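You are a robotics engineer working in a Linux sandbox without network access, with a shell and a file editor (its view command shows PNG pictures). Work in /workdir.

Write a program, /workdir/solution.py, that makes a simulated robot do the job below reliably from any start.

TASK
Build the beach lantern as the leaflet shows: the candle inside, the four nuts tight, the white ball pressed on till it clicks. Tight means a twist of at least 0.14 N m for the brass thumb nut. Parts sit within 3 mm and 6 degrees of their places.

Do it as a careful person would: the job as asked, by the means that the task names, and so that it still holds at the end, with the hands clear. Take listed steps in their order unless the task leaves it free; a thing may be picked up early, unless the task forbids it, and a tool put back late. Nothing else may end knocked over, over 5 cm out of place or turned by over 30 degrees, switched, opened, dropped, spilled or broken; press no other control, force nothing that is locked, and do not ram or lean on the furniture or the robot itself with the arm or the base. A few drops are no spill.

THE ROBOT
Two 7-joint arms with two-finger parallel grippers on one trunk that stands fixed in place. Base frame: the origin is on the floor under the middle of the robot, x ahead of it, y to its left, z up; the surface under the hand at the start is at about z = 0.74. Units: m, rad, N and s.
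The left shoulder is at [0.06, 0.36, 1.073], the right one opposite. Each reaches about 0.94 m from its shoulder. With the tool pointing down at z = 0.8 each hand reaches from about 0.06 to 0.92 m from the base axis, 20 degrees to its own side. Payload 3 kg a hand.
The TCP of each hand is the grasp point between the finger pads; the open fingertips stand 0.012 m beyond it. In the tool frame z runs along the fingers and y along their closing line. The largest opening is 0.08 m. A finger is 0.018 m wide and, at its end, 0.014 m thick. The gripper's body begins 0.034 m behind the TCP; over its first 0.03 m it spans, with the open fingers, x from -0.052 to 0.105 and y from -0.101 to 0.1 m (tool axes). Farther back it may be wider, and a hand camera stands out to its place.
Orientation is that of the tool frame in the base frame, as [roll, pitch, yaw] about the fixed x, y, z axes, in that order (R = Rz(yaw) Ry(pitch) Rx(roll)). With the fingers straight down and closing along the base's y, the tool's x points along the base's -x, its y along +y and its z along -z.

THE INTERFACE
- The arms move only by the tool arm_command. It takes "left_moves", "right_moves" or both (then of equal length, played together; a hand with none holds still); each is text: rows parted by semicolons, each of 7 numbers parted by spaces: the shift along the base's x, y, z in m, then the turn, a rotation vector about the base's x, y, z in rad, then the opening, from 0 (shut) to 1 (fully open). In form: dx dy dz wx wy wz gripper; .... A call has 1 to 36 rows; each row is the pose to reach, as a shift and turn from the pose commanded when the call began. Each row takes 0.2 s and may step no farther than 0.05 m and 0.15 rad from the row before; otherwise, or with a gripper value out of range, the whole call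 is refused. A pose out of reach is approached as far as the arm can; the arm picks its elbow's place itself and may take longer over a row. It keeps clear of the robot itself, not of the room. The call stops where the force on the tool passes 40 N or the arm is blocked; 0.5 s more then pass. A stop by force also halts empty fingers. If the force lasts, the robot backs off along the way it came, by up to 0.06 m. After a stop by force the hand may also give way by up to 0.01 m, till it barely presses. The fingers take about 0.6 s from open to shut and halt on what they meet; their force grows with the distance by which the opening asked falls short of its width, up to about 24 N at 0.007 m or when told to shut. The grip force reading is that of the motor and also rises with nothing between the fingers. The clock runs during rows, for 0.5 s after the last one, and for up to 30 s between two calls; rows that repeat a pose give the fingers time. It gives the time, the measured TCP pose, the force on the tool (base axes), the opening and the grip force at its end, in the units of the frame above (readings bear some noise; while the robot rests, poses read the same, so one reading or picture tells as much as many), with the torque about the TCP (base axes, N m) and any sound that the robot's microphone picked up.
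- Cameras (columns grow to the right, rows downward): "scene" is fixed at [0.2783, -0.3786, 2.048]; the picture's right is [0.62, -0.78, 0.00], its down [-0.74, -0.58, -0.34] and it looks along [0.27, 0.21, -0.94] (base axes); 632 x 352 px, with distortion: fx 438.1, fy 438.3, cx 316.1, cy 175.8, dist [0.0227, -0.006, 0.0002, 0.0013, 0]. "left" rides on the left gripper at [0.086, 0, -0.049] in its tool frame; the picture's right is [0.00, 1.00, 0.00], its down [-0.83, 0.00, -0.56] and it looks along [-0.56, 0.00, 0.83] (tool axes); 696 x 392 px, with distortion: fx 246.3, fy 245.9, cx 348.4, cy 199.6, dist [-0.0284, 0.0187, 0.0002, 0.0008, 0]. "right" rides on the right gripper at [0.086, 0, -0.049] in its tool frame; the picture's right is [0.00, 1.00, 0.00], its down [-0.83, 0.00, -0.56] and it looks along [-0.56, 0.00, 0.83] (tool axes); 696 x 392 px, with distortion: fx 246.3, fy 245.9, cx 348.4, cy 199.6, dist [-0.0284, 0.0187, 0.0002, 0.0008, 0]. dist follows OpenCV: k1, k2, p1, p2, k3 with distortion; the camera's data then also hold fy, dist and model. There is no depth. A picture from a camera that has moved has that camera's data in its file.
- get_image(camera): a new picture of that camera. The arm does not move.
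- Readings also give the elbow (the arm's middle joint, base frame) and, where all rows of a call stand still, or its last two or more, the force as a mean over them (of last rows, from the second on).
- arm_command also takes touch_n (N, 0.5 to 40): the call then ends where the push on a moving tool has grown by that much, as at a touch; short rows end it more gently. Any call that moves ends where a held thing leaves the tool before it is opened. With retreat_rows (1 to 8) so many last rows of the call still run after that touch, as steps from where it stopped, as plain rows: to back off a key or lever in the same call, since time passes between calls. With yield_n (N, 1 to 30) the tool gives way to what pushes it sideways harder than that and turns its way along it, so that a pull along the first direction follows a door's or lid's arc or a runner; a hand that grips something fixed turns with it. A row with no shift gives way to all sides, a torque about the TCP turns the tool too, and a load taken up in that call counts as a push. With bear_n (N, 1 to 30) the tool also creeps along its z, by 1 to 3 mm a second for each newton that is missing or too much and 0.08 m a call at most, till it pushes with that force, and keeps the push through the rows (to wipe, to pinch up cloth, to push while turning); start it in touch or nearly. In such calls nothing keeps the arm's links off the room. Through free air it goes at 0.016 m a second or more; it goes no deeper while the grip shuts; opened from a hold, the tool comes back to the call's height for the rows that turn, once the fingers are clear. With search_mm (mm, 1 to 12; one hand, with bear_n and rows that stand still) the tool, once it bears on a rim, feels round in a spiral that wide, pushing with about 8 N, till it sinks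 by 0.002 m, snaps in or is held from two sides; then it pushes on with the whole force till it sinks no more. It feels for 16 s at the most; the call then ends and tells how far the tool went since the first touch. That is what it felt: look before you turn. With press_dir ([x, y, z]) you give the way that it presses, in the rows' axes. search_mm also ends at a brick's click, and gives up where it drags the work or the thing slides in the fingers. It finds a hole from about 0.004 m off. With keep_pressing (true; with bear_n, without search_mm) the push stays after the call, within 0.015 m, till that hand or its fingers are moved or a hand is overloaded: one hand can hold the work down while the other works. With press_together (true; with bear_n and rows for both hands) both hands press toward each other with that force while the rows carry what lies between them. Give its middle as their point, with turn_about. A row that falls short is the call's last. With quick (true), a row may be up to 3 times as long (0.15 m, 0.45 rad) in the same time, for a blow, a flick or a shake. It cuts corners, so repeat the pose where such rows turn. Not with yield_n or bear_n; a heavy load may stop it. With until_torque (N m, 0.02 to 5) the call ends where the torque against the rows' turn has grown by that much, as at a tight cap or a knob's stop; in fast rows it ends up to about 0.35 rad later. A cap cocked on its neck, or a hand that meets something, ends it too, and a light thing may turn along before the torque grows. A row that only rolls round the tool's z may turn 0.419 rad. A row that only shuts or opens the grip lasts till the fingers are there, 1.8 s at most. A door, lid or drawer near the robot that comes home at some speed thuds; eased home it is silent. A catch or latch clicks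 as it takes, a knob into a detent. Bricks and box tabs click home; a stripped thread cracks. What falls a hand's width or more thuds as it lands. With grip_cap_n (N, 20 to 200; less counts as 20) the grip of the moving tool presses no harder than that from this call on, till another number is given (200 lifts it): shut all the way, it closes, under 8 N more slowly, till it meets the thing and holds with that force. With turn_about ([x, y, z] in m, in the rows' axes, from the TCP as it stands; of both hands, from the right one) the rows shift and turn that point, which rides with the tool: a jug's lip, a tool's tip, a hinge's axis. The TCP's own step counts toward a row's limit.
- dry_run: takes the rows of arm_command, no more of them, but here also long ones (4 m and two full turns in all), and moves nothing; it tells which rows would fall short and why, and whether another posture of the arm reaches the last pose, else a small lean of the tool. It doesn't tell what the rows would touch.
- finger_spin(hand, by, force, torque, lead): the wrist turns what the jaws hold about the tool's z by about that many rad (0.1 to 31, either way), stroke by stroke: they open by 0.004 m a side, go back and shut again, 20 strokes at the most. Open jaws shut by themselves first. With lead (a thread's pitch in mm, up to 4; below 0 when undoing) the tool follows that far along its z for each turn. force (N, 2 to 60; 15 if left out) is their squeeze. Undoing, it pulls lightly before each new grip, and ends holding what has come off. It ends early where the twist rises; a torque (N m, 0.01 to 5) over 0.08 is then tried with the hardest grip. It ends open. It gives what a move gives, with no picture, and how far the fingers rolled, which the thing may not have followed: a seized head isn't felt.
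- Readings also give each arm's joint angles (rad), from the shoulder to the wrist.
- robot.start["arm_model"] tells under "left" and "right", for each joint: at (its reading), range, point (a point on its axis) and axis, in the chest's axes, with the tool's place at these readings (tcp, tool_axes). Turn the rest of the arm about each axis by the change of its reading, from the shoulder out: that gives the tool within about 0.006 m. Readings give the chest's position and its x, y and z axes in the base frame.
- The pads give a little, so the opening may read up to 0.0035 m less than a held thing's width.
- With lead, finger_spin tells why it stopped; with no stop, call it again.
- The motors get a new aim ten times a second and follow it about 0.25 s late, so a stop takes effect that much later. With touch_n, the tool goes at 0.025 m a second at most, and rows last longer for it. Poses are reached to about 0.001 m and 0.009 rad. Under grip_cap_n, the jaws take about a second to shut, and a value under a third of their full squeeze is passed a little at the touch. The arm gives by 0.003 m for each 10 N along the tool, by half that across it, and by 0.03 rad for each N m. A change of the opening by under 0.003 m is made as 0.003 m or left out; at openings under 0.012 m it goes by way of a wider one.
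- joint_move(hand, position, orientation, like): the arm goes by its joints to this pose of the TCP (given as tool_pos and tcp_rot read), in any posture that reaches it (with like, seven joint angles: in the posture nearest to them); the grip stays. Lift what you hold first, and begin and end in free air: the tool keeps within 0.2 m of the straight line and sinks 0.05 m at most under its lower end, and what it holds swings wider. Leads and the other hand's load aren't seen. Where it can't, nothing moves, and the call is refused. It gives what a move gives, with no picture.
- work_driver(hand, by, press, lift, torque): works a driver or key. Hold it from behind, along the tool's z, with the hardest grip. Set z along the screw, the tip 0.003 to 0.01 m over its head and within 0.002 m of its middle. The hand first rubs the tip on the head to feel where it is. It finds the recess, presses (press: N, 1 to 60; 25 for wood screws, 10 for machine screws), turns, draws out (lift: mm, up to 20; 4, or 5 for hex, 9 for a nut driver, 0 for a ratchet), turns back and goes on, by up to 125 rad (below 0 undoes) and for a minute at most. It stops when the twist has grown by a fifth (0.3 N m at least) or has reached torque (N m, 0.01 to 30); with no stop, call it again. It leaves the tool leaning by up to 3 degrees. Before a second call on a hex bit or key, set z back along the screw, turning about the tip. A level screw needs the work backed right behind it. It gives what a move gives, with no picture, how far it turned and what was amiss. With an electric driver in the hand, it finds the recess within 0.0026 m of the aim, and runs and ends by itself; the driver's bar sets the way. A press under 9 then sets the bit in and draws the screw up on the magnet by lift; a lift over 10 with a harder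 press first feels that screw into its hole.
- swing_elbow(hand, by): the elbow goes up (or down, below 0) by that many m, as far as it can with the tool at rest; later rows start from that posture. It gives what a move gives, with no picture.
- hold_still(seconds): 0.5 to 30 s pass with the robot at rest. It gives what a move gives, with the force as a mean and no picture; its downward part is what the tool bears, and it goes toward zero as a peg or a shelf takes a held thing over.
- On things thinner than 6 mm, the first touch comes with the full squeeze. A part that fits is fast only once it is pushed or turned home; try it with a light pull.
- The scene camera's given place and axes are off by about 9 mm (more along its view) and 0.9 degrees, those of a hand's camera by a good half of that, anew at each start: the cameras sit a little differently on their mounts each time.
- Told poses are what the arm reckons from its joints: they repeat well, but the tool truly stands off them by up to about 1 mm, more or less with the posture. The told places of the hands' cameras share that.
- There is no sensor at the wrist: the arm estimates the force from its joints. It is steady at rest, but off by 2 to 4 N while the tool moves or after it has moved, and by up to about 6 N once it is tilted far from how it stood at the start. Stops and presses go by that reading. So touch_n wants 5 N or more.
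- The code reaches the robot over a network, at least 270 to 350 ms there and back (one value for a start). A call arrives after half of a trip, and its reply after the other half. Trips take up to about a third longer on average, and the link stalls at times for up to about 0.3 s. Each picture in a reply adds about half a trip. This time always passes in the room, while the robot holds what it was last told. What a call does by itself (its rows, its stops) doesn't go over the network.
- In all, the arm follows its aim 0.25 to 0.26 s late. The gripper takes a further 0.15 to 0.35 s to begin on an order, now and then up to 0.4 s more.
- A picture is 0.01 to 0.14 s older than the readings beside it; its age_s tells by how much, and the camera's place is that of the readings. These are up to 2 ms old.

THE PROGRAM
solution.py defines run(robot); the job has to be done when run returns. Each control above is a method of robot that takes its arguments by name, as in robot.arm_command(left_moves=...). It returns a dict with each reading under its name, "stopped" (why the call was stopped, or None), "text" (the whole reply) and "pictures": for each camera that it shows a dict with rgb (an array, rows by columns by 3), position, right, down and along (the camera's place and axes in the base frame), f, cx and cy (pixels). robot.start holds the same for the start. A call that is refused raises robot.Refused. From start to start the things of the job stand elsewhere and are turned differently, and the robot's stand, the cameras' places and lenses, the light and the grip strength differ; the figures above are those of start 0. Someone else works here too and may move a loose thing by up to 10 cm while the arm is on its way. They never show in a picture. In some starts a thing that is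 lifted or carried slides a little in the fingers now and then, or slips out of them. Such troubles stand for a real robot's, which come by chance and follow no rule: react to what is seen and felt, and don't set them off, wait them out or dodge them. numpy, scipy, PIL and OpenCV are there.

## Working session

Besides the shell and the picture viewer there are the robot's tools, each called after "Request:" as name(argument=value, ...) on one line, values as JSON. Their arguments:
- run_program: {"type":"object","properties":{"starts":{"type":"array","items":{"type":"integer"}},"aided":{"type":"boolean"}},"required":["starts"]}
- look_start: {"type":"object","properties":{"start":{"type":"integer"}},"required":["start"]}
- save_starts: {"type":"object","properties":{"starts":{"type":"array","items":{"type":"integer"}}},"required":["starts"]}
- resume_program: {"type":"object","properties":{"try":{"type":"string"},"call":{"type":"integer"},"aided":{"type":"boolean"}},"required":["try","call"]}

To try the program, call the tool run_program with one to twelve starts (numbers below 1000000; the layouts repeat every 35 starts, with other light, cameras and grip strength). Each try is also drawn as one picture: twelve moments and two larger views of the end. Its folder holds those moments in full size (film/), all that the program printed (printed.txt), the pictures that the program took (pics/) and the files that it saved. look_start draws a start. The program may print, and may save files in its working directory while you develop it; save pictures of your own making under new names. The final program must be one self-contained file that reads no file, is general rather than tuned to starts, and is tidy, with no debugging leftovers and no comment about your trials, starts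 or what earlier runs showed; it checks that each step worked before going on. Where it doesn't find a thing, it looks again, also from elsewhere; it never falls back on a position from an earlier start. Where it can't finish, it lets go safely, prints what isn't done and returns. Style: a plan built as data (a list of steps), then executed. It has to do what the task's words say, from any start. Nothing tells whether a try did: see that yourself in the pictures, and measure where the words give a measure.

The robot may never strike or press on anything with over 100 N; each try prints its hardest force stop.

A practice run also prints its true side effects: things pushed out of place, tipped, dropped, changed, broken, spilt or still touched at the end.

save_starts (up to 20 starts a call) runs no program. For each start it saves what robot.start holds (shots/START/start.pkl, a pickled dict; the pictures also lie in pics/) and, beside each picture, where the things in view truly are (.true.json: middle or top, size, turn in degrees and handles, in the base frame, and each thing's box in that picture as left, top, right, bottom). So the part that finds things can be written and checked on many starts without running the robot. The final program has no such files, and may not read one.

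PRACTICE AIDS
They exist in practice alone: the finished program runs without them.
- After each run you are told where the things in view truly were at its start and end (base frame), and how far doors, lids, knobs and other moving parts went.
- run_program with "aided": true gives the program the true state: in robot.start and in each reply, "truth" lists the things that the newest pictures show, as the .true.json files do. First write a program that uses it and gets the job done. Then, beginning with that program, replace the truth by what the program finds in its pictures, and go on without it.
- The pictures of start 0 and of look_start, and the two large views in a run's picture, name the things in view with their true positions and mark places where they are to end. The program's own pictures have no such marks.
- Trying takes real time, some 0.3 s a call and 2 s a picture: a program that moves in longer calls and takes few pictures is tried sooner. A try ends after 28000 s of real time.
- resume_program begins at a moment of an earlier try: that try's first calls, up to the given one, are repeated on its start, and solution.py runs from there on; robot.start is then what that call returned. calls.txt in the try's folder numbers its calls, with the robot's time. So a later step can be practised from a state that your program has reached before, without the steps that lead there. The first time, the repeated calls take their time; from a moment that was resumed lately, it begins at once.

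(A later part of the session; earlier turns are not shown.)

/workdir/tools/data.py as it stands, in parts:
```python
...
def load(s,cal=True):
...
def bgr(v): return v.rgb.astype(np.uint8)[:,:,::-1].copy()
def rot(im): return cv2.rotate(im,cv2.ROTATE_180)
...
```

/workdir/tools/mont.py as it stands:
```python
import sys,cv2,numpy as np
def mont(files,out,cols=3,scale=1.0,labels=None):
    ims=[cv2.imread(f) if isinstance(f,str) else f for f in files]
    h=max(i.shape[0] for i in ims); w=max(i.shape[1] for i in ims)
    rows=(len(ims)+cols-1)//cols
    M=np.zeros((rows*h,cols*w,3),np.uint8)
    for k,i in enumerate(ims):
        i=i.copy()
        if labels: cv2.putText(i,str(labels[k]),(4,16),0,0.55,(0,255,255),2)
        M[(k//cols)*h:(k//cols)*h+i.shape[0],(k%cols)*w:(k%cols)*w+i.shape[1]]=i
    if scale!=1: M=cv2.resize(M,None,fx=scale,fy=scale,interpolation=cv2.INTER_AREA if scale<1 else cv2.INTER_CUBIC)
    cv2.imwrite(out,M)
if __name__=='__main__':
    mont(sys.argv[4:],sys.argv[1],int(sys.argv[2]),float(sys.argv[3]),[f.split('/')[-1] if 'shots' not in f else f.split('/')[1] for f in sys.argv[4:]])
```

```bash
cd /workdir; cat src/30_vision.py src/35_search.py
```

```text
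# ---------------------------------------------------------------------------------------------
# Pictures and edge fitting
# ---------------------------------------------------------------------------------------------

class View:
    """A hand camera's picture, with the places that it was taken from."""

    def __init__(self, picture, arm):
        self.arm = arm
        self.gap = arm.gap
        self.rgb = np.asarray(picture["rgb"], np.float32)
        self.light = (self.rgb / 255) ** 2.2
        left, _, right = np.linalg.svd(np.array([picture[k] for k in ("right", "down", "along")]).T)
        self.told = pose(picture["position"], left @ right)
        self.tool = self.told @ inverse(MOUNT)
        self.focal = np.array([picture["f"], picture.get("fy", picture["f"])])
        self.centre = np.array([picture["cx"], picture["cy"]])
        self.distortion = picture.get("dist", np.zeros(5))

    @property
    def camera(self):
        return self.told @ self.arm.mount_error

    def pixels(self, points):
        """Where points in the camera's frame show; far off the picture if they are behind it."""
        k1, k2, p1, p2, k3 = self.distortion
        x, y = (np.clip(points[..., k] / np.maximum(points[..., 2], 1e-4), -3, 3) for k in (0, 1))
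        r2 = x * x + y * y
        radial = 1 + r2 * (k1 + r2 * (k2 + r2 * k3))
        bent = np.stack([x * radial + 2 * p1 * x * y + p2 * (r2 + 2 * x * x),
                         y * radial + p1 * (r2 + 2 * y * y) + 2 * p2 * x * y], axis=-1)
        return np.where((r2 < 4)[..., None], bent * self.focal + self.centre, -1e4)

    def project(self, points):
        return self.pixels(carry(inverse(self.camera), points))

    def inside(self, pixels, border=4):
        return ((pixels > border) & (pixels < np.array(self.rgb.shape[1::-1]) - 1 - border)).all(axis=-1)

    @cached_property
    def fingers(self):
        return [(solid, self.tool) for solid in finger_solids(self.gap, 0.003)]

    @cached_property
    def wood(self):
        """The colour of the table, in linear light and of unit length."""
        pixels = self.project(grid(TABLE, (0.4, 0.84), (-0.5, 0.33), 0.01))
        colours = unit(sample(self.light, pixels)[self.inside(pixels)])
        return unit(np.median(np.vstack([colours] + [self.arm.wood] * 150), axis=0))

    @cached_property
    def tints(self):
        """For each named colour, how surely each pixel has it."""
        log = np.log(cv2.GaussianBlur(self.light, (0, 0), 0.7) / self.wood + 0.003) / 2.2
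        red, yellow = log[..., 0] - log[..., 1], log[..., 1] - log[..., 2]
        dark = ramp(np.median(log[..., 1]) - log[..., 1], 0.8, 1.2) * ramp(red, 0, 0.1)
        tints = {"blue": ramp(-yellow, 0.4, 0.6),
                 "green": ramp(-red, 0.15, 0.35) * ramp(yellow - red, 0.05, 0.2) * ramp(yellow, -0.5, -0.35),
                 "pale": ramp(-red - yellow, 0.08, 0.25) * ramp(red, -0.4, -0.3),
                 "brass": np.maximum(ramp(yellow, 0.15, 0.5), dark),
                 "copper": ramp(red, 0.15, 0.35)}
        return {name: tint.astype(np.float32) for name, tint in tints.items()}

    def clear_of(self, bodies):
        """A mask that is zero where the bodies show."""
        mask = np.ones(self.rgb.shape[:2], np.float32)
        for solid, place in bodies:
            points = carry(inverse(self.camera) @ place, solid.wire)
            pixels = self.pixels(points)
            pixels = pixels[pixels[:, 0] > -1e3]
            if len(pixels):
                cv2.fillConvexPoly(mask, cv2.convexHull(pixels.round().astype(np.int32)), 0)
        return cv2.erode(mask, np.ones((5, 5)))


def ramp(values, low, high):
    return np.clip((values - low) / (high - low), 0, 1)


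def grid(z, xs, ys, cell):
    return np.stack(np.meshgrid(np.arange(*xs, cell), np.arange(*ys, cell), [z], indexing="ij"), axis=-1)[:, :, 0]


def sample(image, pixels, how=cv2.INTER_LINEAR):
    pixels = pixels.astype(np.float32)
    return cv2.remap(image, pixels[..., 0], pixels[..., 1], how)


class Sighting:
    """One shape in one view; frame(x) gives its pose in the camera's frame for the unknowns x."""

    def __init__(self, view, shape, frame, blockers=()):
        self.view, self.shape, self.frame, self.blockers = view, shape, frame, blockers
        self.points = self.found = self.normals = self.strong = None

    def predict(self, x):
        """Works out where the unhidden edges should show, and their outward normals."""
        view, frame = self.view, self.frame(x)
        points, tangents, outward = self.shape.outline(inverse(frame)[:3, 3])
        pixels = view.pixels(carry(frame, points))
        use = view.inside(pixels, 6)
        for solid, place in self.view.fingers + list(self.blockers):
            camera = inverse(place) @ view.camera
            use &= ~solid.hides(camera[:3, 3], carry(camera @ frame, points), 0.0008)
        points, pixels = points[use], pixels[use]
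        along = view.pixels(carry(frame, points + 1e-4 * tangents[use])) - pixels
        normals = unit(along[:, ::-1] * (1, -1))
        off = view.pixels(carry(frame, points + 1e-4 * outward[use])) - pixels
        self.points, self.normals = points, normals * np.sign(dot(off, normals))[:, None]
        return pixels

    def strength(self, pixels, offsets):
        """How strong an edge lies at each offset along the normals."""
        line = pixels[:, None] + self.normals[:, None] * offsets[None, :, None]
        across = (self.normals[:, ::-1] * (1, -1))[:, None]
        inner, outer = (sum(sample(self.view.light, line + side * self.normals[:, None] + k * across,
                                   cv2.INTER_CUBIC) for k in (-0.8, 0, 0.8)) / 3 for side in (-0.5, 0.5))
        brightness = np.linalg.norm(inner, axis=-1).mean(axis=1) + 0.01
        step = (inner - outer) / brightness[:, None, None]
        if self.shape.tone is not None:
            return np.maximum(step @ self.shape.tone, 0)
        # Grain and shadows only change how much of the wood's colour there is, so that counts less.
        wood = self.view.wood
        return np.linalg.norm(step - 0.8 * (step @ wood)[..., None] * wood, axis=-1)

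    def search(self, x, window):
        """Finds the edge that lies best within so many pixels of each predicted one."""
        pixels = self.predict(x)
        if not len(pixels):
            self.found, self.strong = pixels, np.zeros(0, bool)
            return
        offsets = np.arange(-window - 1.5, window + 1.51, 0.25)
        strength = self.strength(pixels, offsets)
        peaks = (strength >= ndimage.maximum_filter1d(strength, 5, axis=1)) & (np.abs(offsets) <= window)
        best = (strength * peaks * np.exp(-0.5 * (offsets / window) ** 2)).argmax(axis=1)
        rows = np.arange(len(best))
        height = strength[rows, best] * peaks[rows, best]
        weight = np.maximum(strength - 0.6 * height[:, None], 0) * (np.abs(offsets - offsets[best, None]) <= 1.5)
        self.found = pixels + self.normals * (weight @ offsets / (weight.sum(axis=1) + 1e-9))[:, None]
        self.strong = height > EDGE_FLOOR

    def misses(self, x):
        """Pixels between the predicted and the found edges."""
        return dot(self.view.pixels(carry(self.frame(x), self.points)) - self.found, self.normals)


class Fit:
    """Fits unknowns, known to be zero within their spreads, to the edges of some sightings."""

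    def __init__(self, sightings, spreads, windows=(5, 3, 2, 1.5), start=None):
        spreads = np.asarray(spreads, float)
        x = np.zeros(len(spreads)) if start is None else np.array(start, float)

        def misses(values):
            return np.concatenate([s.misses(values) for s in sightings])

        for window in windows:
            for sighting in sightings:
                sighting.search(x, window)
            strong = np.concatenate([s.strong for s in sightings])
            miss = misses(x)
            slopes = np.array([(misses(x + 1e-6 * e) - miss) / 1e-6 for e in np.eye(len(x))]).T
            step = np.zeros(len(x))
            for scale in np.geomspace(window, max(0.6, window / 3), 6):
                weight = strong / (1 + ((miss + slopes @ step) / scale) ** 2) ** 2
                information = slopes.T @ (slopes * weight[:, None]) + np.diag(spreads ** -2)
                step = -np.linalg.solve(information, slopes.T @ (weight * miss) + x / spreads ** 2)
            x = x + step
        self.x = x
        self.doubt = np.sqrt(np.diag(inverse(information)))
        agreeing = [s.strong & (np.abs(s.misses(x)) < 0.9) for s in sightings]
        self.count = int(sum(a.sum() for a in agreeing))
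        self.share = self.count / max(1, sum(len(a) for a in agreeing))
        self.shares = [a.mean() if len(a) else 0.0 for a in agreeing]



# ---------------------------------------------------------------------------------------------
# Searching the table
# ---------------------------------------------------------------------------------------------

CELL = 0.002


def from_above(views, images, masks, points):
    """The mean, over the views, of what their images show at the points; near views count more."""
    total = weights = 0
    for view, image, mask in zip(views, images, masks):
        pixels = view.project(points)
        weight = sample(mask, pixels) * 0.1 / ((points - view.camera[:3, 3]) ** 2).sum(axis=-1)
        total, weights = total + weight * sample(image, pixels), weights + weight
    return total / (weights + 0.05)


def stencil(marks, yaw, cell):
    """A filter that takes the mean round an outline, and in its holes, from the mean within it."""
    reach = int(np.linalg.norm(marks[0][:, :2], axis=1).max() / cell) + 7
    zones = np.zeros((2 * reach + 1, 2 * reach + 1), np.uint8)
    for k, loop in enumerate(marks):
        cells = carry(upright(0, 0, 0, yaw), loop)[:, 1::-1] / cell + reach
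        cv2.fillPoly(zones, [(cells * 16).round().astype(np.int32)], 2 if k else 1, shift=4)
    away = ndimage.distance_transform_edt(zones == 0)
    others = [zone / zone.sum() for zone in ((away > 1.2) & (away < 5.2), zones == 2) if zone.any()]
    return ((zones == 1) / (zones == 1).sum() - np.mean(others, axis=0)).astype(np.float32)


def matches(image, points, marks, yaws, cell):
    """Scores and poses at which an image from above matches the marks, best first."""
    scores = np.array([cv2.filter2D(image.astype(np.float32), -1, stencil(marks, yaw, cell),
                                    borderType=cv2.BORDER_REPLICATE) for yaw in yaws])
    tops = ndimage.maximum_filter(scores, 9, mode=("wrap", "nearest", "nearest"))
    found = [(scores[k, i, j], upright(*points[i, j] - marks[0][0, 2] * UP, yaws[k]))
             for k, i, j in np.argwhere((scores == tops) & (scores > 0.05))]
    return sorted(found, key=lambda pair: -pair[0])


def candidates(views, kind, bounds, bodies=(), yaws=None):
    """Scores and poses of the places that have a kind's colour in its outline, best first."""
    points = grid(TABLE + kind.rest + kind.marks[0][0, 2], *bounds, CELL)
    masks = [view.clear_of(view.fingers + list(bodies)) for view in views]
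    tint = from_above(views, [view.tints[kind.tint] for view in views], masks, points)
    if yaws is None:
        yaws = np.arange(0, 2 * np.pi / kind.turns, 0.06) if kind.turns else [0.0]
    return matches(tint, points, kind.marks, yaws, CELL)


def refine(views, kind, place, spreads, windows=(5, 3, 2, 1.5), bodies=(), about=None):
    """Fits a part's pose to the views; the spreads go along and about its own axes, or those given."""
    about = place if about is None else about
    part = inverse(about) @ place
    fit = Fit([Sighting(view, kind.shape, lambda x, into=inverse(view.camera) @ about: into @ twist(x) @ part, bodies)
               for view in views], spreads, windows)
    return about @ twist(fit.x) @ part, fit


def find(views, kind, count, bounds, bodies):
    """Up to so many poses at which both the colour and the edges of a kind of part show."""
    found = []
    options = candidates(views, kind, bounds, bodies, yaws=[0.0] if kind is POST else None)
    for score, place in options[:36 if kind is PANE else count + 3]:
        if score > 0.4 * options[0][0] and score > (0.1 if kind is PANE else 0.3):
            near = [view for view in views if view.inside(view.project(place[:3, 3]), 10)]
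            near = sorted(near, key=lambda view: apart(view.camera, place))[:10] or views[:1]
            place = by_grooves(near, place) if kind is POST else place
            place, fit = refine(near, kind, place, (0.008, 0.008, *kind.play), kind.windows)
            if fit.share > 0.45:
                found.append((fit.share + (kind is not PANE) * score, place))
    chosen = []
    for _, place in sorted(found, key=lambda pair: -pair[0]):
        if all(apart(place, other) > (0.04 if kind is PANE else 0.015) for other in chosen):
            chosen.append(place)
    return chosen[:count]


def by_grooves(views, place):
    """A post's pose from the pattern on its top, turned so that the grooves face its x and y."""
    x, y, z = carry(place, POST.shape.height * UP)
    points = grid(z, (x - 0.02, x + 0.02), (y - 0.02, y + 0.02), 0.0005)
    images = [np.minimum(view.light[..., 2] / (np.percentile(sample(view.light[..., 2], view.project(points)), 93) + 1e-3), 1)
              for view in views]
    top = from_above(views, images, [view.clear_of(view.fingers) for view in views], points)
    options = matches(top, points, POST_TOP, np.arange(0, 2 * np.pi, 0.05), 0.0005)
    return options[0][1] if options else place


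def calibrate(views, plates):
    """Fits each camera's true place on its hand together with the places of the blue plates."""
    arms = list(dict.fromkeys(view.arm for view in views))

    def frame(view, number):
        own, plate = 6 * arms.index(view.arm), 6 * (len(arms) + number)
        return lambda x: inverse(view.told @ twist(x[own:own + 6])) @ plates[number][1] @ twist(x[plate:plate + 6])

    spreads = [0.01] * 6 * len(arms) + [0.02, 0.02, 0.0002, 0.001, 0.001, 0.1] * len(plates)
    start = None
    for some in ([view for view in views if view.tool[2, 3] > 1], views, views):
        fit = Fit([Sighting(view, kind.shape, frame(view, k)) for view in some for k, (kind, _) in enumerate(plates)],
                  spreads, (14, 10, 6, 4, 2, 1.5), start)
        start = fit.x
    for k, arm in enumerate(arms):
        arm.mount_error = twist(fit.x[6 * k:6 * k + 6])
    return fit


def table_bounds(views):
    """The table's front edge and its right and left edges: the strongest long lines near them."""
    points = grid(TABLE, (0.2, 1.0), (-0.72, 0.54), CELL)
    masks = [view.clear_of(view.fingers) for view in views]
    seen = from_above(views, masks, masks, points)
    colour = np.dstack([np.log(from_above(views, [view.light[..., k] for view in views], masks, points)
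                               / (seen + 1e-3) + 0.01) for k in range(3)])
    colour[seen < 0.6] = np.nan

    def edge(strips, places, low, high):
        change = np.linalg.norm(np.nan_to_num(strips[4:] - strips[:-4]).mean(axis=1), axis=-1)
        places = places[2:-2]
        return places[(change * (places > low) * (places < high)).argmax()]

    xs, ys = points[:, 0, 0], points[0, :, 1]
    lengthwise = colour[xs > 0.4].swapaxes(0, 1)
    return (edge(colour[:, np.abs(ys) < 0.4], xs, 0.2, 0.42),
            edge(lengthwise, ys, -0.72, -0.45), edge(lengthwise, ys, 0.28, 0.54))


def find_leaflet(views):
    _, place = candidates(views, LEAFLET, ((0.6, 1.1), (-0.45, 0.35)), yaws=np.linspace(-0.15, 0.15, 11))[0]
    fits = [refine(views, LEAFLET, shifted(place, (0, y, 0)), (0.02, 0.03, FIXED, FIXED, FIXED, 0.05), (12, 8, 5, 3, 2))
            for y in (-0.03, 0, 0.03, 0.06)]
    return max(fits, key=lambda pair: pair[1].share)[0]
```

```bash
cd /workdir; cat src/40_arm.py src/50_scene.py; cat tools/data.py tools/det2.py
```

```text
# ---------------------------------------------------------------------------------------------
# The arms
# ---------------------------------------------------------------------------------------------

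class Trouble(Exception):
    """Something did not go as it should; the step may be tried again."""


class Arm:
    """One arm, with what is known of its tool and its camera."""

    def __init__(self, robot, name):
        self.robot, self.name = robot, name
        self.side = 1 if name == "left" else -1
        self.shoulder = np.array([0.06, 0.36 * self.side, 1.073])
        self.home = stance((0.38, 0.38 * self.side, 1.05))
        self.mount_error = np.eye(4)
        self.wood = unit(np.array([1.0, 0.62, 0.27]))
        self.bias = np.eye(4)
        self.opening = FULL_OPENING
        self.held = None
        self.note(robot.start)
        self.tool = self.reading

    def note(self, reply):
        self.reply = reply
        self.reading = pose(reply[self.name + "_tool_pos"],
                            Rotation.from_euler("xyz", reply[self.name + "_tcp_rot"]).as_matrix())
        self.gap = reply[self.name + "_finger_gap"]
        self.force = np.array(reply[self.name + "_contact_force"])

    def look(self):
        """Takes a picture; its camera data also tell best where the tool stands."""
        view = View(self.robot.get_image(camera=self.name)["pictures"][self.name], self)
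        self.tool = view.tool
        self.bias = inverse(self.reading) @ view.tool
        return view

    def azimuth(self, tool):
        return np.arctan2(*(tool[:3, 3] - self.shoulder)[1::-1])

    def wrist_turn(self, tool):
        """How far the wrist is turned from the middle of its range."""
        yaw = np.arctan2(-tool[0, 1], tool[1, 1])
        return wrapped(yaw - self.azimuth(tool) + self.side * QUARTER / 2)

    def stretch(self, tool):
        """Distance from the shoulder to the wrist."""
        axis = tool[:3, 2]
        flange = tool[:3, 3] - 0.207 * axis - self.shoulder
        return np.linalg.norm(flange - 0.088 * unit(flange - axis * (flange @ axis)))

    def strain(self, tool):
        """How awkward a pose is, and the way up from it; infinite where the arm can't take it."""
        stretch = max(self.stretch(tool), self.stretch(shifted(tool, (0.99 - tool[2, 3]) * UP)))
        wrist = abs(self.wrist_turn(tool))
        lean = tool[:2, 2]
        outward = lean @ heading(self.azimuth(tool))[:2]
        if stretch > 0.71 or wrist > 2.65 or np.linalg.norm(lean) - outward > 0.32 or self.side * tool[1, 3] < -0.16:
            return np.inf
        return 15 * max(0, stretch - 0.65) + 0.12 * max(0, wrist - 0.8) ** 2 + 2.5 * np.linalg.norm(lean)

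    def line(self, start, goal, step):
        """Poses from start to goal, no farther apart than step; the wrist keeps to its range."""
        yaws = [self.wrist_turn(p) + self.azimuth(p) - self.side * QUARTER / 2 for p in (start, goal)]
        lean, last_lean = (turn(-yaw * UP) @ p[:3, :3] for yaw, p in zip(yaws, (start, goal)))
        swing, shift = turn_vector(last_lean @ lean.T), goal[:3, 3] - start[:3, 3]
        angle = np.hypot(yaws[1] - yaws[0], np.linalg.norm(swing))
        count = max(1, int(np.ceil(max(np.linalg.norm(shift) / step, angle / 0.13))))
        return [pose(start[:3, 3] + k * shift,
                     turn((yaws[0] + k * (yaws[1] - yaws[0])) * UP) @ turn(k * swing) @ lean)
                for k in np.arange(1, count + 1) / count]

    def play(self, poses, **options):
        """Runs one call through the poses and tells whether it was stopped."""
        rows = [(*(p[:3, 3] - self.tool[:3, 3]), *turn_vector(p[:3, :3] @ self.tool[:3, :3].T),
                 self.opening / FULL_OPENING) for p in poses]
        text = "; ".join(" ".join(f"{value:.5f}" for value in row) for row in rows)
        self.note(self.robot.arm_command(**{self.name + "_moves": text}, **options))
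        stopped = bool(self.reply["stopped"])
        self.tool = self.reading @ self.bias if stopped or "bear_n" in options else poses[-1]
        return stopped

    def follow(self, poses, **options):
        """Runs through any number of poses and tells whether it was stopped."""
        while poses:
            turned_by = np.cumsum([np.linalg.norm(turn_vector(b[:3, :3] @ a[:3, :3].T))
                                   for a, b in zip([self.tool] + poses, poses[:36])])
            count = int((turned_by < 3).sum())
            if self.play(poses[:count], **options):
                return True
            poses = poses[count:]
        return False

    def go(self, *goals, step=0.04):
        """Moves through free air along straight lines, resting at each goal."""
        poses = []
        for start, goal in zip((self.tool,) + goals, goals):
            poses += self.line(start, goal, step) + [goal]
        if self.follow(poses):
            raise Trouble(f"the {self.name} hand was stopped on its way")
        if np.linalg.norm((self.reading @ self.bias - self.tool)[:3, 3]) > 0.006:
            self.tool = self.reading @ self.bias
            raise Trouble(f"the {self.name} hand fell short")

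    def feel(self, goal, step=0.004, force=6):
        """Moves gently to the goal and tells whether it touched something on the way."""
        return self.follow(self.line(self.tool, goal, step) + [goal], touch_n=force)

    def set_fingers(self, opening):
        self.opening = opening
        self.play([self.tool])


# ---------------------------------------------------------------------------------------------
# What stands where, and how much room that leaves
# ---------------------------------------------------------------------------------------------

@dataclass(eq=False)
class Part:
    kind: Kind
    place: np.ndarray

    def bodies(self, frame=np.eye(4)):
        return [(solid, frame @ self.place) for solid in self.kind.shape.solids]


class Clutter:
    """Bodies, each a solid with its pose, made ready for clearance checks."""

    def __init__(self, bodies):
        self.bodies = [(solid, inverse(place)) for solid, place in bodies]
        wires = [carry(place, solid.wire) for solid, place in bodies]
        self.boxes = np.array([(wire.min(axis=0), wire.max(axis=0)) for wire in wires])
        self.points = np.vstack(wires)

    def room(self, other, frame, most=0.03):
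        """The gap between these bodies and the others, which are placed at the frame."""
        return min(self.gap_to(carry(frame, other.points), most),
                   other.gap_to(carry(inverse(frame), self.points), most))

    def gap_to(self, points, most):
        points = points[((points > self.boxes.min(axis=(0, 1)) - most) & (points < self.boxes.max(axis=(0, 1)) + most)).all(axis=1)]
        if len(points):
            near = ((self.boxes[:, 0] - most < points.max(axis=0)) & (self.boxes[:, 1] + most > points.min(axis=0))).all(axis=1)
            for k in np.flatnonzero(near):
                solid, into = self.bodies[k]
                most = min(most, solid.distance(carry(into, points)).min())
        return most


def fixed_together(solids):
    return [(solid, np.eye(4)) for solid in solids]


class Scene:
    """The parts and the fixtures, as last seen. Built parts have their places in the base's frame."""

    def __init__(self):
        self.base = None
        self.loose, self.built, self.fixtures = [], [], []
        self.bounds = None

    def furnish(self, views):
        """Finds the table's edges, the leaflet and the walls."""
        front, right, left = table_bounds(views)
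        leaflet = find_leaflet(views)
        back = leaflet[0, 3] + 0.2
        self.bounds = (front, back - 0.01), (right, left)
        self.fixtures = Part(LEAFLET, leaflet).bodies() + fixed_together(
            [box((front, back), (right - 0.1, right - 0.005), (TABLE, 1.3)),
             box((back, back + 0.1), (right, left), (TABLE, 1.3))])

    def add_racks(self):
        """Takes the racks to lie under the rows of posts and panes."""
        for kind, half_width, overhang, height in ((POST, 0.018, 0.03, 0.01), (PANE, 0.057, 0.03, 0.02)):
            row = np.array([part.place[:2, 3] for part in self.of_kind(kind)])
            if len(row) > 1:
                along = np.linalg.svd(row - row.mean(axis=0))[2][0]
                self.fixtures.append((slab(np.ptp(row @ along) / 2 + overhang, half_width, 0, height),
                                      upright(*row.mean(axis=0), TABLE, np.arctan2(along[1], along[0]))))

    def identify(self, views):
        """Finds the base and the loose parts afresh; each hides its place from those after it."""
        bodies = self.fixtures[:1]
        if not self.built or self.base is None:
            places = find(views, BASE, 1, self.bounds, bodies)
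            self.base = Part(BASE, places[0]) if places else self.base
        if self.base is None:
            raise Trouble("the base is not to be seen")
        bodies = bodies + self.lantern()
        self.loose = []
        for kind in (FRAME, POST, PANE, HOOD, CANDLE, CUP, NUT, BALL):
            missing = kind.count - sum(part.kind is kind for part in self.built)
            for place in find(views, kind, missing, self.bounds, bodies) if missing else []:
                self.loose.append(Part(kind, place))
                if kind is not FRAME:
                    bodies = bodies + self.loose[-1].bodies()

    def of_kind(self, kind):
        return [part for part in [self.base] + self.loose if part.kind is kind]

    def lantern(self):
        return self.base.bodies() + [body for part in self.built for body in part.bodies(self.base.place)]

    def bodies(self, without=None):
        return (self.fixtures + ([] if without is self.base else self.lantern())
                + [body for part in self.loose if part is not without for body in part.bodies()])
import pickle,sys,glob,time,os
sys.path.insert(0,'/workdir/tools')
exec(''.join(open(f).read() for f in sorted(glob.glob('/workdir/src/*.py'))))
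from mont import mont
np.set_printoptions(precision=3,suppress=True,linewidth=200)
SETS={s:'007' for s in (0,1,3,9,11,21)}; SETS.update({s:'008' for s in (4,7,10,13,16,19,22,25,27,30,32)})
class FakeArm:
    def __init__(s,name): s.name=name; s.gap=0.08; s.mount_error=np.eye(4); s.held=None; s.wood=unit(np.array([1.0,0.62,0.27]))
def load(s,cal=True):
    log,truth=pickle.load(open(f'/workdir/runs/{SETS[s]}_start{s}/log.pkl','rb'))
    arms={h:FakeArm(h) for h in('left','right')}; V=[]
    for tag,h,c,r in log:
        if tag not in('survey','cal'): continue
        arms[h].gap=r[h+'_finger_gap']; v=View(c,arms[h]); v.tag=tag; v.h=h; v.r=r; V.append(v)
    if cal:
        E=pickle.load(open('/workdir/tools/E2.pkl','rb'))
        for h in arms: arms[h].mount_error=twist(E[s,h])
    return V,arms,truth
def tp(truth,n,k=0):
    t=[t for t in truth if t['name']==n][k]; return upright(*t['centre'][:2],t['foot_top_z'][0],np.radians(t['yaw']))
def bgr(v): return v.rgb.astype(np.uint8)[:,:,::-1].copy()
def rot(im): return cv2.rotate(im,cv2.ROTATE_180)
import json
def from_png(f,arm):
    c=json.load(open(f.replace('.png','.json'))); c['rgb']=cv2.imread(f)[:,:,::-1].copy(); return View(c,arm)
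def overlay(v,items,half=45,scale=6,gain=1.2,centre=None,blockers=()):
    """items: (shape, world pose)"""
    P=[]
    for sh,pl in items:
        s=Sighting(v,sh,lambda x:inverse(v.camera)@pl,blockers); P.append(s.predict(None))
    P=np.vstack(P)
    c=np.round((P.min(0)+P.max(0))/2) if centre is None else np.array(centre,float)
    if half is None: half=int(np.ptp(P,axis=0).max()/2+8); scale=480/(2*half+1)
    im=cv2.getRectSubPix(np.clip(bgr(v)*gain,0,255).astype('u1'),(2*half+1,2*half+1),tuple(c.astype(float)))
    im=cv2.resize(im,None,fx=scale,fy=scale,interpolation=cv2.INTER_CUBIC)
    for p in P: cv2.circle(im,tuple((((p-c+half+0.5)*scale-0.5)*4).round().astype(int)),4,(255,0,255),-1,cv2.LINE_AA,2)
    return rot(im)
exec(open('/workdir/tools/data.py').read())
NAMES={BASE:'lantern base',FRAME:'top frame',POST:'grooved post',PANE:'sea-glass pane',HOOD:'copper hood',CANDLE:'cream votive candle',CUP:'brass candle cup',NUT:'brass thumb nut',BALL:'ball'}
def job(s):
    V,arms,truth=load(s,False); t0=time.time(); sv=[v for v in V if v.tag=='survey']
    b=((0.3,1.0),(-0.6,0.36)); plates=[(K,candidates(sv,K,b)[0][1]) for K in(BASE,FRAME)]
    f=calibrate(V,plates); sc=Scene(); sc.furnish(V); sc.identify(V); sc.add_racks(); out=['cal %.2f'%f.share]
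    for K,n in NAMES.items():
        T=[tp(truth,n,k) for k in range(sum(t['name']==n for t in truth))]; P=[p.place for p in sc.of_kind(K)]; E=[];Y=[]
        for t in T:
            if not P: break
            p=min(P,key=lambda p:apart(t,p)); c=carry(p,[0,0,K.shape.height/2])
            E.append(np.linalg.norm(c[:2]-t[:2,3])*1e3 if K is not NUT else np.linalg.norm(p[:3,3]-t[:3,3])*1e3)
            if K.turns: Y.append(abs(np.degrees(wrapped(yaw_of(p)-yaw_of(t),2*np.pi/(1 if K is POST else K.turns)))))
        out.append('%s%s %.1f%s'%(K.name[-5:],'' if len(P)==K.count else ' ONLY %d'%len(P),max(E or [0]),' y%d'%max(Y) if Y else ''))
    pickle.dump(dict(bounds=sc.bounds,fixtures=[(so.corners,p) for so,p in sc.fixtures],parts=[(p.kind.name,p.place) for p in [sc.base]+sc.loose]),open(f'/workdir/tools/scenes/{s}.pkl','wb'))
    return '%d %s %s %.0fs'%(s,'|'.join(out),[p.place[:2,3] for p in sc.of_kind(BALL)],time.time()-t0)
if __name__=='__main__':
    import multiprocessing as mp
    for r in mp.Pool(2).imap(job,[int(a) for a in sys.argv[1:]] or list(SETS)): print(r)
```

```bash
cd /workdir; ls start0/pics shots | head -60; ls shots/0 shots/0/pics; cat shots/0/pics/*scene*.true.json | head -c 6000; cat exp/e5.py; cat tools/mont.py tools/summ.py
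```

```text
shots:
0
1
10
11
12
13
14
15
16
17
18
19
2
20
21
22
23
24
25
26
27
28
29
3
30
31
32
33
34
4
5
6
7
8
9

start0/pics:
000_left.json
000_left.png
000_right.json
000_right.png
000_scene.json
000_scene.png
shots/0:
pics
start.pkl

shots/0/pics:
000_left.json
000_left.png
000_left.true.json
000_right.json
000_right.png
000_right.true.json
000_scene.json
000_scene.png
000_scene.true.json
{"time_s": 0.0, "things": [{"name": "lantern base", "centre": [0.628, -0.096, 0.809], "size": [0.126, 0.126, 0.137], "yaw": -86.0, "tilt": 0, "foot_top_z": [0.74, 0.877], "box": [289, 149, 340, 208]}, {"name": "grooved post", "centre": [0.66, 0.034, 0.802], "size": [0.018, 0.018, 0.104], "yaw": -82.0, "tilt": 0, "foot_top_z": [0.75, 0.854], "box": [285, 136, 295, 157]}, {"name": "sea-glass pane", "centre": [0.756, 0.054, 0.795], "size": [0.082, 0.003, 0.099], "yaw": -3.0, "tilt": 2, "foot_top_z": [0.746, 0.845], "box": [295, 106, 314, 137]}, {"name": "grooved post", "centre": [0.653, 0.083, 0.802], "size": [0.018, 0.018, 0.104], "yaw": -82.0, "tilt": 0, "foot_top_z": [0.75, 0.854], "box": [272, 129, 282, 149]}, {"name": "sea-glass pane", "centre": [0.759, 0.104, 0.795], "size": [0.082, 0.003, 0.099], "yaw": -3.0, "tilt": 2, "foot_top_z": [0.746, 0.845], "box": [284, 97, 304, 127]}, {"name": "grooved post", "centre": [0.646, 0.133, 0.802], "size": [0.018, 0.018, 0.104], "yaw": -82.0, "tilt": 0, "foot_top_z": [0.75, 0.854], "box": [258, 121, 269, 142]}, {"name": "sea-glass pane", "centre": [0.762, 0.154, 0.795], "size": [0.082, 0.003, 0.099], "yaw": -3.0, "tilt": 2, "foot_top_z": [0.746, 0.845], "box": [272, 88, 293, 118]}, {"name": "grooved post", "centre": [0.639, 0.182, 0.802], "size": [0.018, 0.018, 0.104], "yaw": -82.0, "tilt": 0, "foot_top_z": [0.75, 0.854], "box": [245, 114, 256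, 135]}, {"name": "sea-glass pane", "centre": [0.765, 0.204, 0.795], "size": [0.082, 0.003, 0.099], "yaw": -3.0, "tilt": 2, "foot_top_z": [0.746, 0.845], "box": [260, 78, 282, 109]}, {"name": "brass candle cup", "centre": [0.486, -0.144, 0.749], "size": [0.046, 0.046, 0.018], "yaw": 26.0, "tilt": 0, "foot_top_z": [0.74, 0.758], "box": [291, 220, 305, 236]}, {"name": "cream votive candle", "centre": [0.489, -0.053, 0.769], "size": [0.04, 0.04, 0.059], "yaw": -21.0, "tilt": 0, "foot_top_z": [0.74, 0.799], "box": [269, 199, 283, 216]}, {"name": "top frame", "centre": [0.744, -0.299, 0.745], "size": [0.126, 0.126, 0.01], "yaw": -102.0, "tilt": 0, "foot_top_z": [0.74, 0.75], "box": [378, 171, 393, 186]}, {"name": "copper hood", "centre": [0.634, -0.442, 0.768], "size": [0.076, 0.076, 0.056], "yaw": 156.0, "tilt": 0, "foot_top_z": [0.74, 0.796], "box": [395, 241, 421, 267]}, {"name": "brass thumb nut", "centre": [0.604, 0.258, 0.746], "size": [0.019, 0.018, 0.012], "yaw": -80.0, "tilt": 0, "foot_top_z": [0.74, 0.752], "box": [226, 123, 232, 130]}, {"name": "brass thumb nut", "centre": [0.81, -0.028, 0.746], "size": [0.019, 0.018, 0.012], "yaw": 147.0, "tilt": 0, "foot_top_z": [0.74, 0.752], "box": [332, 129, 338, 135]}, {"name": "brass thumb nut", "centre": [0.883, -0.343, 0.746], "size": [0.019, 0.018, 0.012], "yaw": -138.0, "tilt": 0, "foot_top_z": [0.74, 0.752]}]}
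import pickle
def blue_map(views,z):
    g=np.stack(np.meshgrid(np.arange(0.28,1.02,0.004),np.arange(-0.6,0.36,0.004),[z],indexing='ij'),-1)[:,:,0]
    tot=0;n=0
    for v in views:
        px=v.project(g); ok=v.inside(px)&(px[...,1]<280)
        c=np.log(sample(v.rgb,px)+6); tot=tot+ok*(c[...,2]>c[...,0]); n=n+ok
    return g,tot/np.maximum(n,1)
def run(robot):
    arms=[Arm(robot,'left'),Arm(robot,'right')]; log=[]
    def pic(a,tag):
        p=robot.get_image(camera=a.name)['pictures'][a.name]; v=View(p,a); log.append((tag,a.name,p,{k:x for k,x in a.reply.items() if k not in('pictures','truth')})); return v
    arms[1].go(arms[1].home)
    for a,ys in zip(arms,((0.26,0.05),(-0.42,-0.19))):
        for x,y in ((0.42,ys[1]),(0.7,ys[1]),(0.7,ys[0]),(0.42,ys[0])):
            a.go(stance((x,y,1.05))); pic(a,'survey')
        a.go(a.home)
    c=np.array([t for t in robot.start['truth'] if t['name']=='lantern base'][0]['centre'][:2]+[0.93])
    for a in arms:
        d=c-a.shoulder; d[2]=0; az=np.arctan2(d[1],d[0]); over=max(0,np.linalg.norm(d)-0.70)
        for yaw,tilt,back in [(0,0,0),(-1.4,0,0),(0,0.3,0.06),(1.4,0,0),(0,-0.4,0.03)]:
            a.go(stance(c-heading(az)*(over+back),az+yaw,tilt)); pic(a,'cal')
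        a.go(a.home)
    pickle.dump((log,robot.start['truth']),open('log.pkl','wb'))
import sys,cv2,numpy as np
def mont(files,out,cols=3,scale=1.0,labels=None):
    ims=[cv2.imread(f) if isinstance(f,str) else f for f in files]
    h=max(i.shape[0] for i in ims); w=max(i.shape[1] for i in ims)
    rows=(len(ims)+cols-1)//cols
    M=np.zeros((rows*h,cols*w,3),np.uint8)
    for k,i in enumerate(ims):
        i=i.copy()
        if labels: cv2.putText(i,str(labels[k]),(4,16),0,0.55,(0,255,255),2)
        M[(k//cols)*h:(k//cols)*h+i.shape[0],(k%cols)*w:(k%cols)*w+i.shape[1]]=i
    if scale!=1: M=cv2.resize(M,None,fx=scale,fy=scale,interpolation=cv2.INTER_AREA if scale<1 else cv2.INTER_CUBIC)
    cv2.imwrite(out,M)
if __name__=='__main__':
    mont(sys.argv[4:],sys.argv[1],int(sys.argv[2]),float(sys.argv[3]),[f.split('/')[-1] if 'shots' not in f else f.split('/')[1] for f in sys.argv[4:]])
import json,pickle,numpy as np
for s in range(35):
    seen={}
    for c in ['scene','right','left']:
        d=json.load(open(f'shots/{s}/pics/000_{c}.true.json'))
        for x in d['things']:
            seen[(x['name'],tuple(x['centre']))]=x
    st=pickle.load(open(f'shots/{s}/start.pkl','rb'))
    print('---',s,len(seen),'L',st['left_tool_pos'],'R',st['right_tool_pos'],'scene',st['pictures']['scene']['position'], st['pictures']['scene']['rgb'].shape, st['pictures']['right']['rgb'].shape, st['pictures']['right']['f'])
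    by={}
    for (n,c),x in seen.items(): by.setdefault(n,[]).append(x)
    out=[]
    for n,l in by.items():
        out.append(n.split()[-1]+':'+' '.join('(%.2f,%.2f|%d)'%(x['centre'][0],x['centre'][1],x['yaw']) for x in (l if n not in('grooved post','sea-glass pane') else [l[0],l[-1]])))
    print('   ','; '.join(out))
```

View /workdir/start0/pics/000_scene.png

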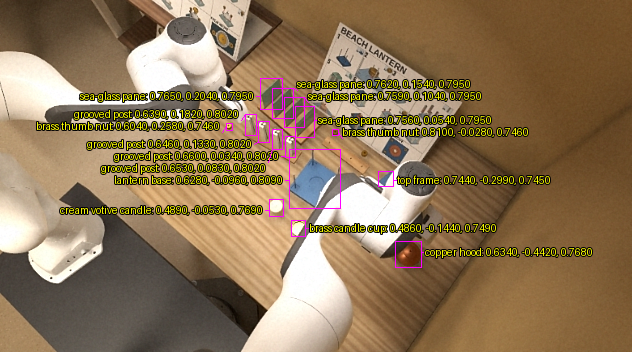

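```bash
cd /workdir; python3 - <<'E'
import json,numpy as np
for s in range(35):
    seen={}
    for c in ['scene','right','left']:
        d=json.load(open(f'shots/{s}/pics/000_{c}.true.json'))
        for x in d['things']: seen[(x['name'],tuple(x['centre']))]=x
    by={}
    for (n,c),x in seen.items(): by.setdefault(n,[]).append(x)
    out=[]
    for n,l in by.items():
        if n in('grooved post','sea-glass pane'): l=sorted(l,key=lambda x:x['centre'][1]); l=[l[0],l[-1]]
        out.append(n.split()[-1][:4]+':'+' '.join('%.0f,%.0f'%(x['centre'][0]*100,x['centre'][1]*100) for x in l)+('|%d'%l[0]['yaw'] if n in('lantern base','grooved post','sea-glass pane') else ''))
    print(s,' '.join(out))
E
ls runs/008_start4/pics | head -30
```

```text
0 base:63,-10|-86 post:66,3 64,18|-82 pane:76,5 76,20|-3 cup:49,-14 cand:49,-5 fram:74,-30 hood:63,-44 nut:60,26 81,-3 88,-34
1 base:56,-14|-36 post:59,1 66,14|-118 pane:81,0 81,15|-2 cup:58,-34 cand:84,-50 fram:78,-35 hood:70,-52 nut:76,-17 71,-21 56,-42
2 base:62,-3|-175 post:67,11 66,26|-87 pane:77,10 78,25|-1 cup:60,-15 cand:66,-15 fram:79,-24 hood:89,-37 nut:73,-10 48,-3 74,-1
3 base:55,-3|176 post:67,10 67,25|-89 pane:82,9 78,24|15 cup:74,-35 cand:64,-36 fram:79,-23 hood:65,-16 nut:70,1 68,-5 74,-5
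4 base:70,-4|-96 post:58,8 64,22|-116 pane:79,14 82,28|-10 cup:66,-42 cand:57,-7 fram:80,-26 hood:94,-38 nut:65,-21 64,-27 51,-26
5 base:68,-2|88 post:62,12 58,27|-75 pane:78,9 80,24|-6 cup:60,-24 cand:49,-28 fram:77,-29 hood:92,-38 nut:77,-14 61,-12 86,-4
6 base:58,-7|-110 post:72,10 73,25|-91 pane:82,14 82,29|-1 cup:64,9 cand:69,-27 fram:84,-24 hood:88,-40 nut:81,-10 69,-8 63,-18
7 base:70,-6|-93 post:50,6 56,20|-112 pane:80,8 81,23|-2 cup:79,-28 cand:51,-15 fram:84,-42 hood:55,-44 nut:55,-6 83,-9 71,7
8 base:53,-5|-118 post:66,2 67,16|-96 pane:80,6 78,21|8 cup:52,-36 cand:59,-46 fram:75,-30 hood:85,-48 nut:69,25 80,-12 68,-8
9 base:75,-6|-92 post:72,13 71,28|-88 pane:82,10 85,25|-12 cup:67,-43 cand:56,-11 fram:80,-27 hood:92,-43 nut:87,-12 68,-20 66,13
10 base:50,-5|-147 post:60,10 54,24|-67 pane:72,10 72,26|-2 cup:52,-33 cand:64,-26 fram:74,-24 hood:74,-40 nut:81,17 68,-5 88,-30
11 base:65,-5|-88 post:57,10 56,25|-85 pane:71,15 71,30|-1 cup:44,-24 cand:53,-10 fram:70,-24 hood:73,-46 nut:66,5 53,3 60,-26
12 base:71,-4|-102 post:64,10 65,25|-93 pane:79,10 77,25|8 cup:64,-34 cand:56,-3 fram:77,-24 hood:71,-46 nut:90,-30 73,-16 55,12
13 base:71,-4|-100 post:54,7 57,22|-100 pane:80,11 76,26|12 cup:62,-37 cand:55,-29 fram:79,-24 hood:91,-42 nut:90,-34 56,0 68,-29
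14 base:66,-3|-87 post:49,5 46,20|-79 pane:75,13 76,28|-3 cup:48,-26 cand:62,-14 fram:74,-24 hood:75,-38 nut:71,-13 57,-31 55,-16
15 base:56,-16|135 post:56,3 57,18|-94 pane:75,4 74,19|3 cup:83,-40 cand:48,-31 fram:74,-29 hood:79,-51 nut:71,-15 67,26 70,-21
16 base:71,-2|-89 post:70,9 72,24|-96 pane:82,13 86,28|-14 cup:66,-33 cand:63,-21 fram:84,-24 hood:88,-36 nut:75,-15 58,10 82,-4
17 base:61,-11|-96 post:61,4 61,19|-90 pane:73,7 71,22|6 cup:47,-10 cand:51,-33 fram:75,-28 hood:72,-51 nut:81,-16 72,-14 59,-24
18 base:70,-9|81 post:65,12 67,26|-96 pane:81,9 79,24|7 cup:52,-24 cand:66,-33 fram:78,-24 hood:91,-38 nut:64,5 78,3 73,-31
19 base:69,-5|-97 post:55,3 56,18|-91 pane:80,10 79,24|2 cup:55,-12 cand:55,-32 fram:79,-24 hood:79,-41 nut:70,20 79,-23 52,-3
20 base:53,-10|-177 post:50,4 56,18|-114 pane:77,4 74,18|8 cup:56,-39 cand:59,-28 fram:72,-28 hood:74,-50 nut:70,-4 59,-22 76,-42
21 base:60,-6|19 post:59,12 62,27|-100 pane:74,10 77,25|-9 cup:69,-23 cand:44,-25 fram:90,-40 hood:56,-40 nut:87,27 76,-31 77,-20
22 base:70,-7|10 post:67,7 66,22|-87 pane:77,14 77,29|2 cup:58,12 cand:61,-28 fram:78,-22 hood:77,-46 nut:48,-13 88,24 55,-7
23 base:63,-11|144 post:62,3 62,18|-90 pane:74,9 73,24|5 cup:60,-27 cand:46,-20 fram:73,-31 hood:73,-45 nut:47,10 78,-24 47,-42
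24 base:66,-14|-93 post:53,-3 49,12|-77 pane:72,-0 72,15|0 cup:48,-19 cand:52,-37 fram:75,-32 hood:71,-50 nut:68,22 81,-17 53,-30
25 base:64,-6|-78 post:63,7 63,22|-89 pane:73,9 73,24|0 cup:73,-24 cand:43,-5 fram:57,-42 hood:82,-44 nut:55,8 82,12 51,-21
26 base:65,-9|18 post:64,4 63,19|-84 pane:75,5 76,20|-4 cup:60,-26 cand:67,-46 fram:72,-29 hood:47,-27 nut:64,27 46,4 53,-10
27 base:71,-4|-89 post:64,12 64,27|-90 pane:78,10 78,25|3 cup:50,-9 cand:57,-29 fram:79,-24 hood:81,-38 nut:54,6 66,-21 89,23
28 base:70,-16|-86 post:63,2 63,17|-91 pane:78,4 78,19|-1 cup:58,-26 cand:53,-39 fram:77,-34 hood:77,-49 nut:53,-16 68,4 61,-15
29 base:40,-32|118 post:47,1 53,15|-114 pane:73,3 74,18|-5 cup:58,-22 cand:49,-11 fram:75,-30 hood:80,-50 nut:61,-9 71,-10 69,-20
30 base:70,-6|73 post:66,9 66,24|-90 pane:77,8 76,23|4 cup:68,-19 cand:55,-12 fram:79,-24 hood:79,-44 nut:77,32 84,-35 55,4
31 base:66,-8|-78 post:62,12 61,26|-86 pane:72,13 71,28|2 cup:52,-10 cand:90,-37 fram:74,-24 hood:63,-37 nut:47,3 74,6 58,-28
32 base:60,-14|3 post:72,4 72,18|-91 pane:82,7 84,22|-7 cup:90,-34 cand:90,-43 fram:76,-28 hood:67,-49 nut:60,3 83,-23 61,-31
33 base:54,-11|-133 post:55,4 55,19|-90 pane:76,6 72,21|13 cup:88,-36 cand:71,-3 fram:74,-27 hood:57,-49 nut:60,-27 76,-3 66,-8
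34 base:64,-2|-173 post:47,12 56,24|-125 pane:73,9 73,24|-1 cup:57,-33 cand:52,-40 fram:73,-28 hood:77,-40 nut:81,12 64,-20 51,-8
000_left.json
000_left.png
000_right.json
000_right.png
000_scene.json
000_scene.png
003_left.json
003_left.png
006_left.json
006_left.png
008_left.json
008_left.png
011_left.json
011_left.png
014_right.json
014_right.png
017_right.json
017_right.png
019_right.json
019_right.png
022_right.json
022_right.png
026_left.json
026_left.png
028_left.json
028_left.png
031_left.json
031_left.png
033_left.json
033_left.png
```

```bash
cd /workdir; cat > /tmp/v.py <<'E'
exec(open('/workdir/tools/data.py').read())
V,arms,truth=load(4)
mont([rot(bgr(v)) for v in [V[1],V[5],V[8],V[13]]],'view/a.png',2,1.0)
print([(v.tag,v.h) for v in V])
E
python3 /tmp/v.py
```

```text
[('survey', 'left'), ('survey', 'left'), ('survey', 'left'), ('survey', 'left'), ('survey', 'right'), ('survey', 'right'), ('survey', 'right'), ('survey', 'right'), ('cal', 'left'), ('cal', 'left'), ('cal', 'left'), ('cal', 'left'), ('cal', 'left'), ('cal', 'right'), ('cal', 'right'), ('cal', 'right'), ('cal', 'right'), ('cal', 'right')]
```

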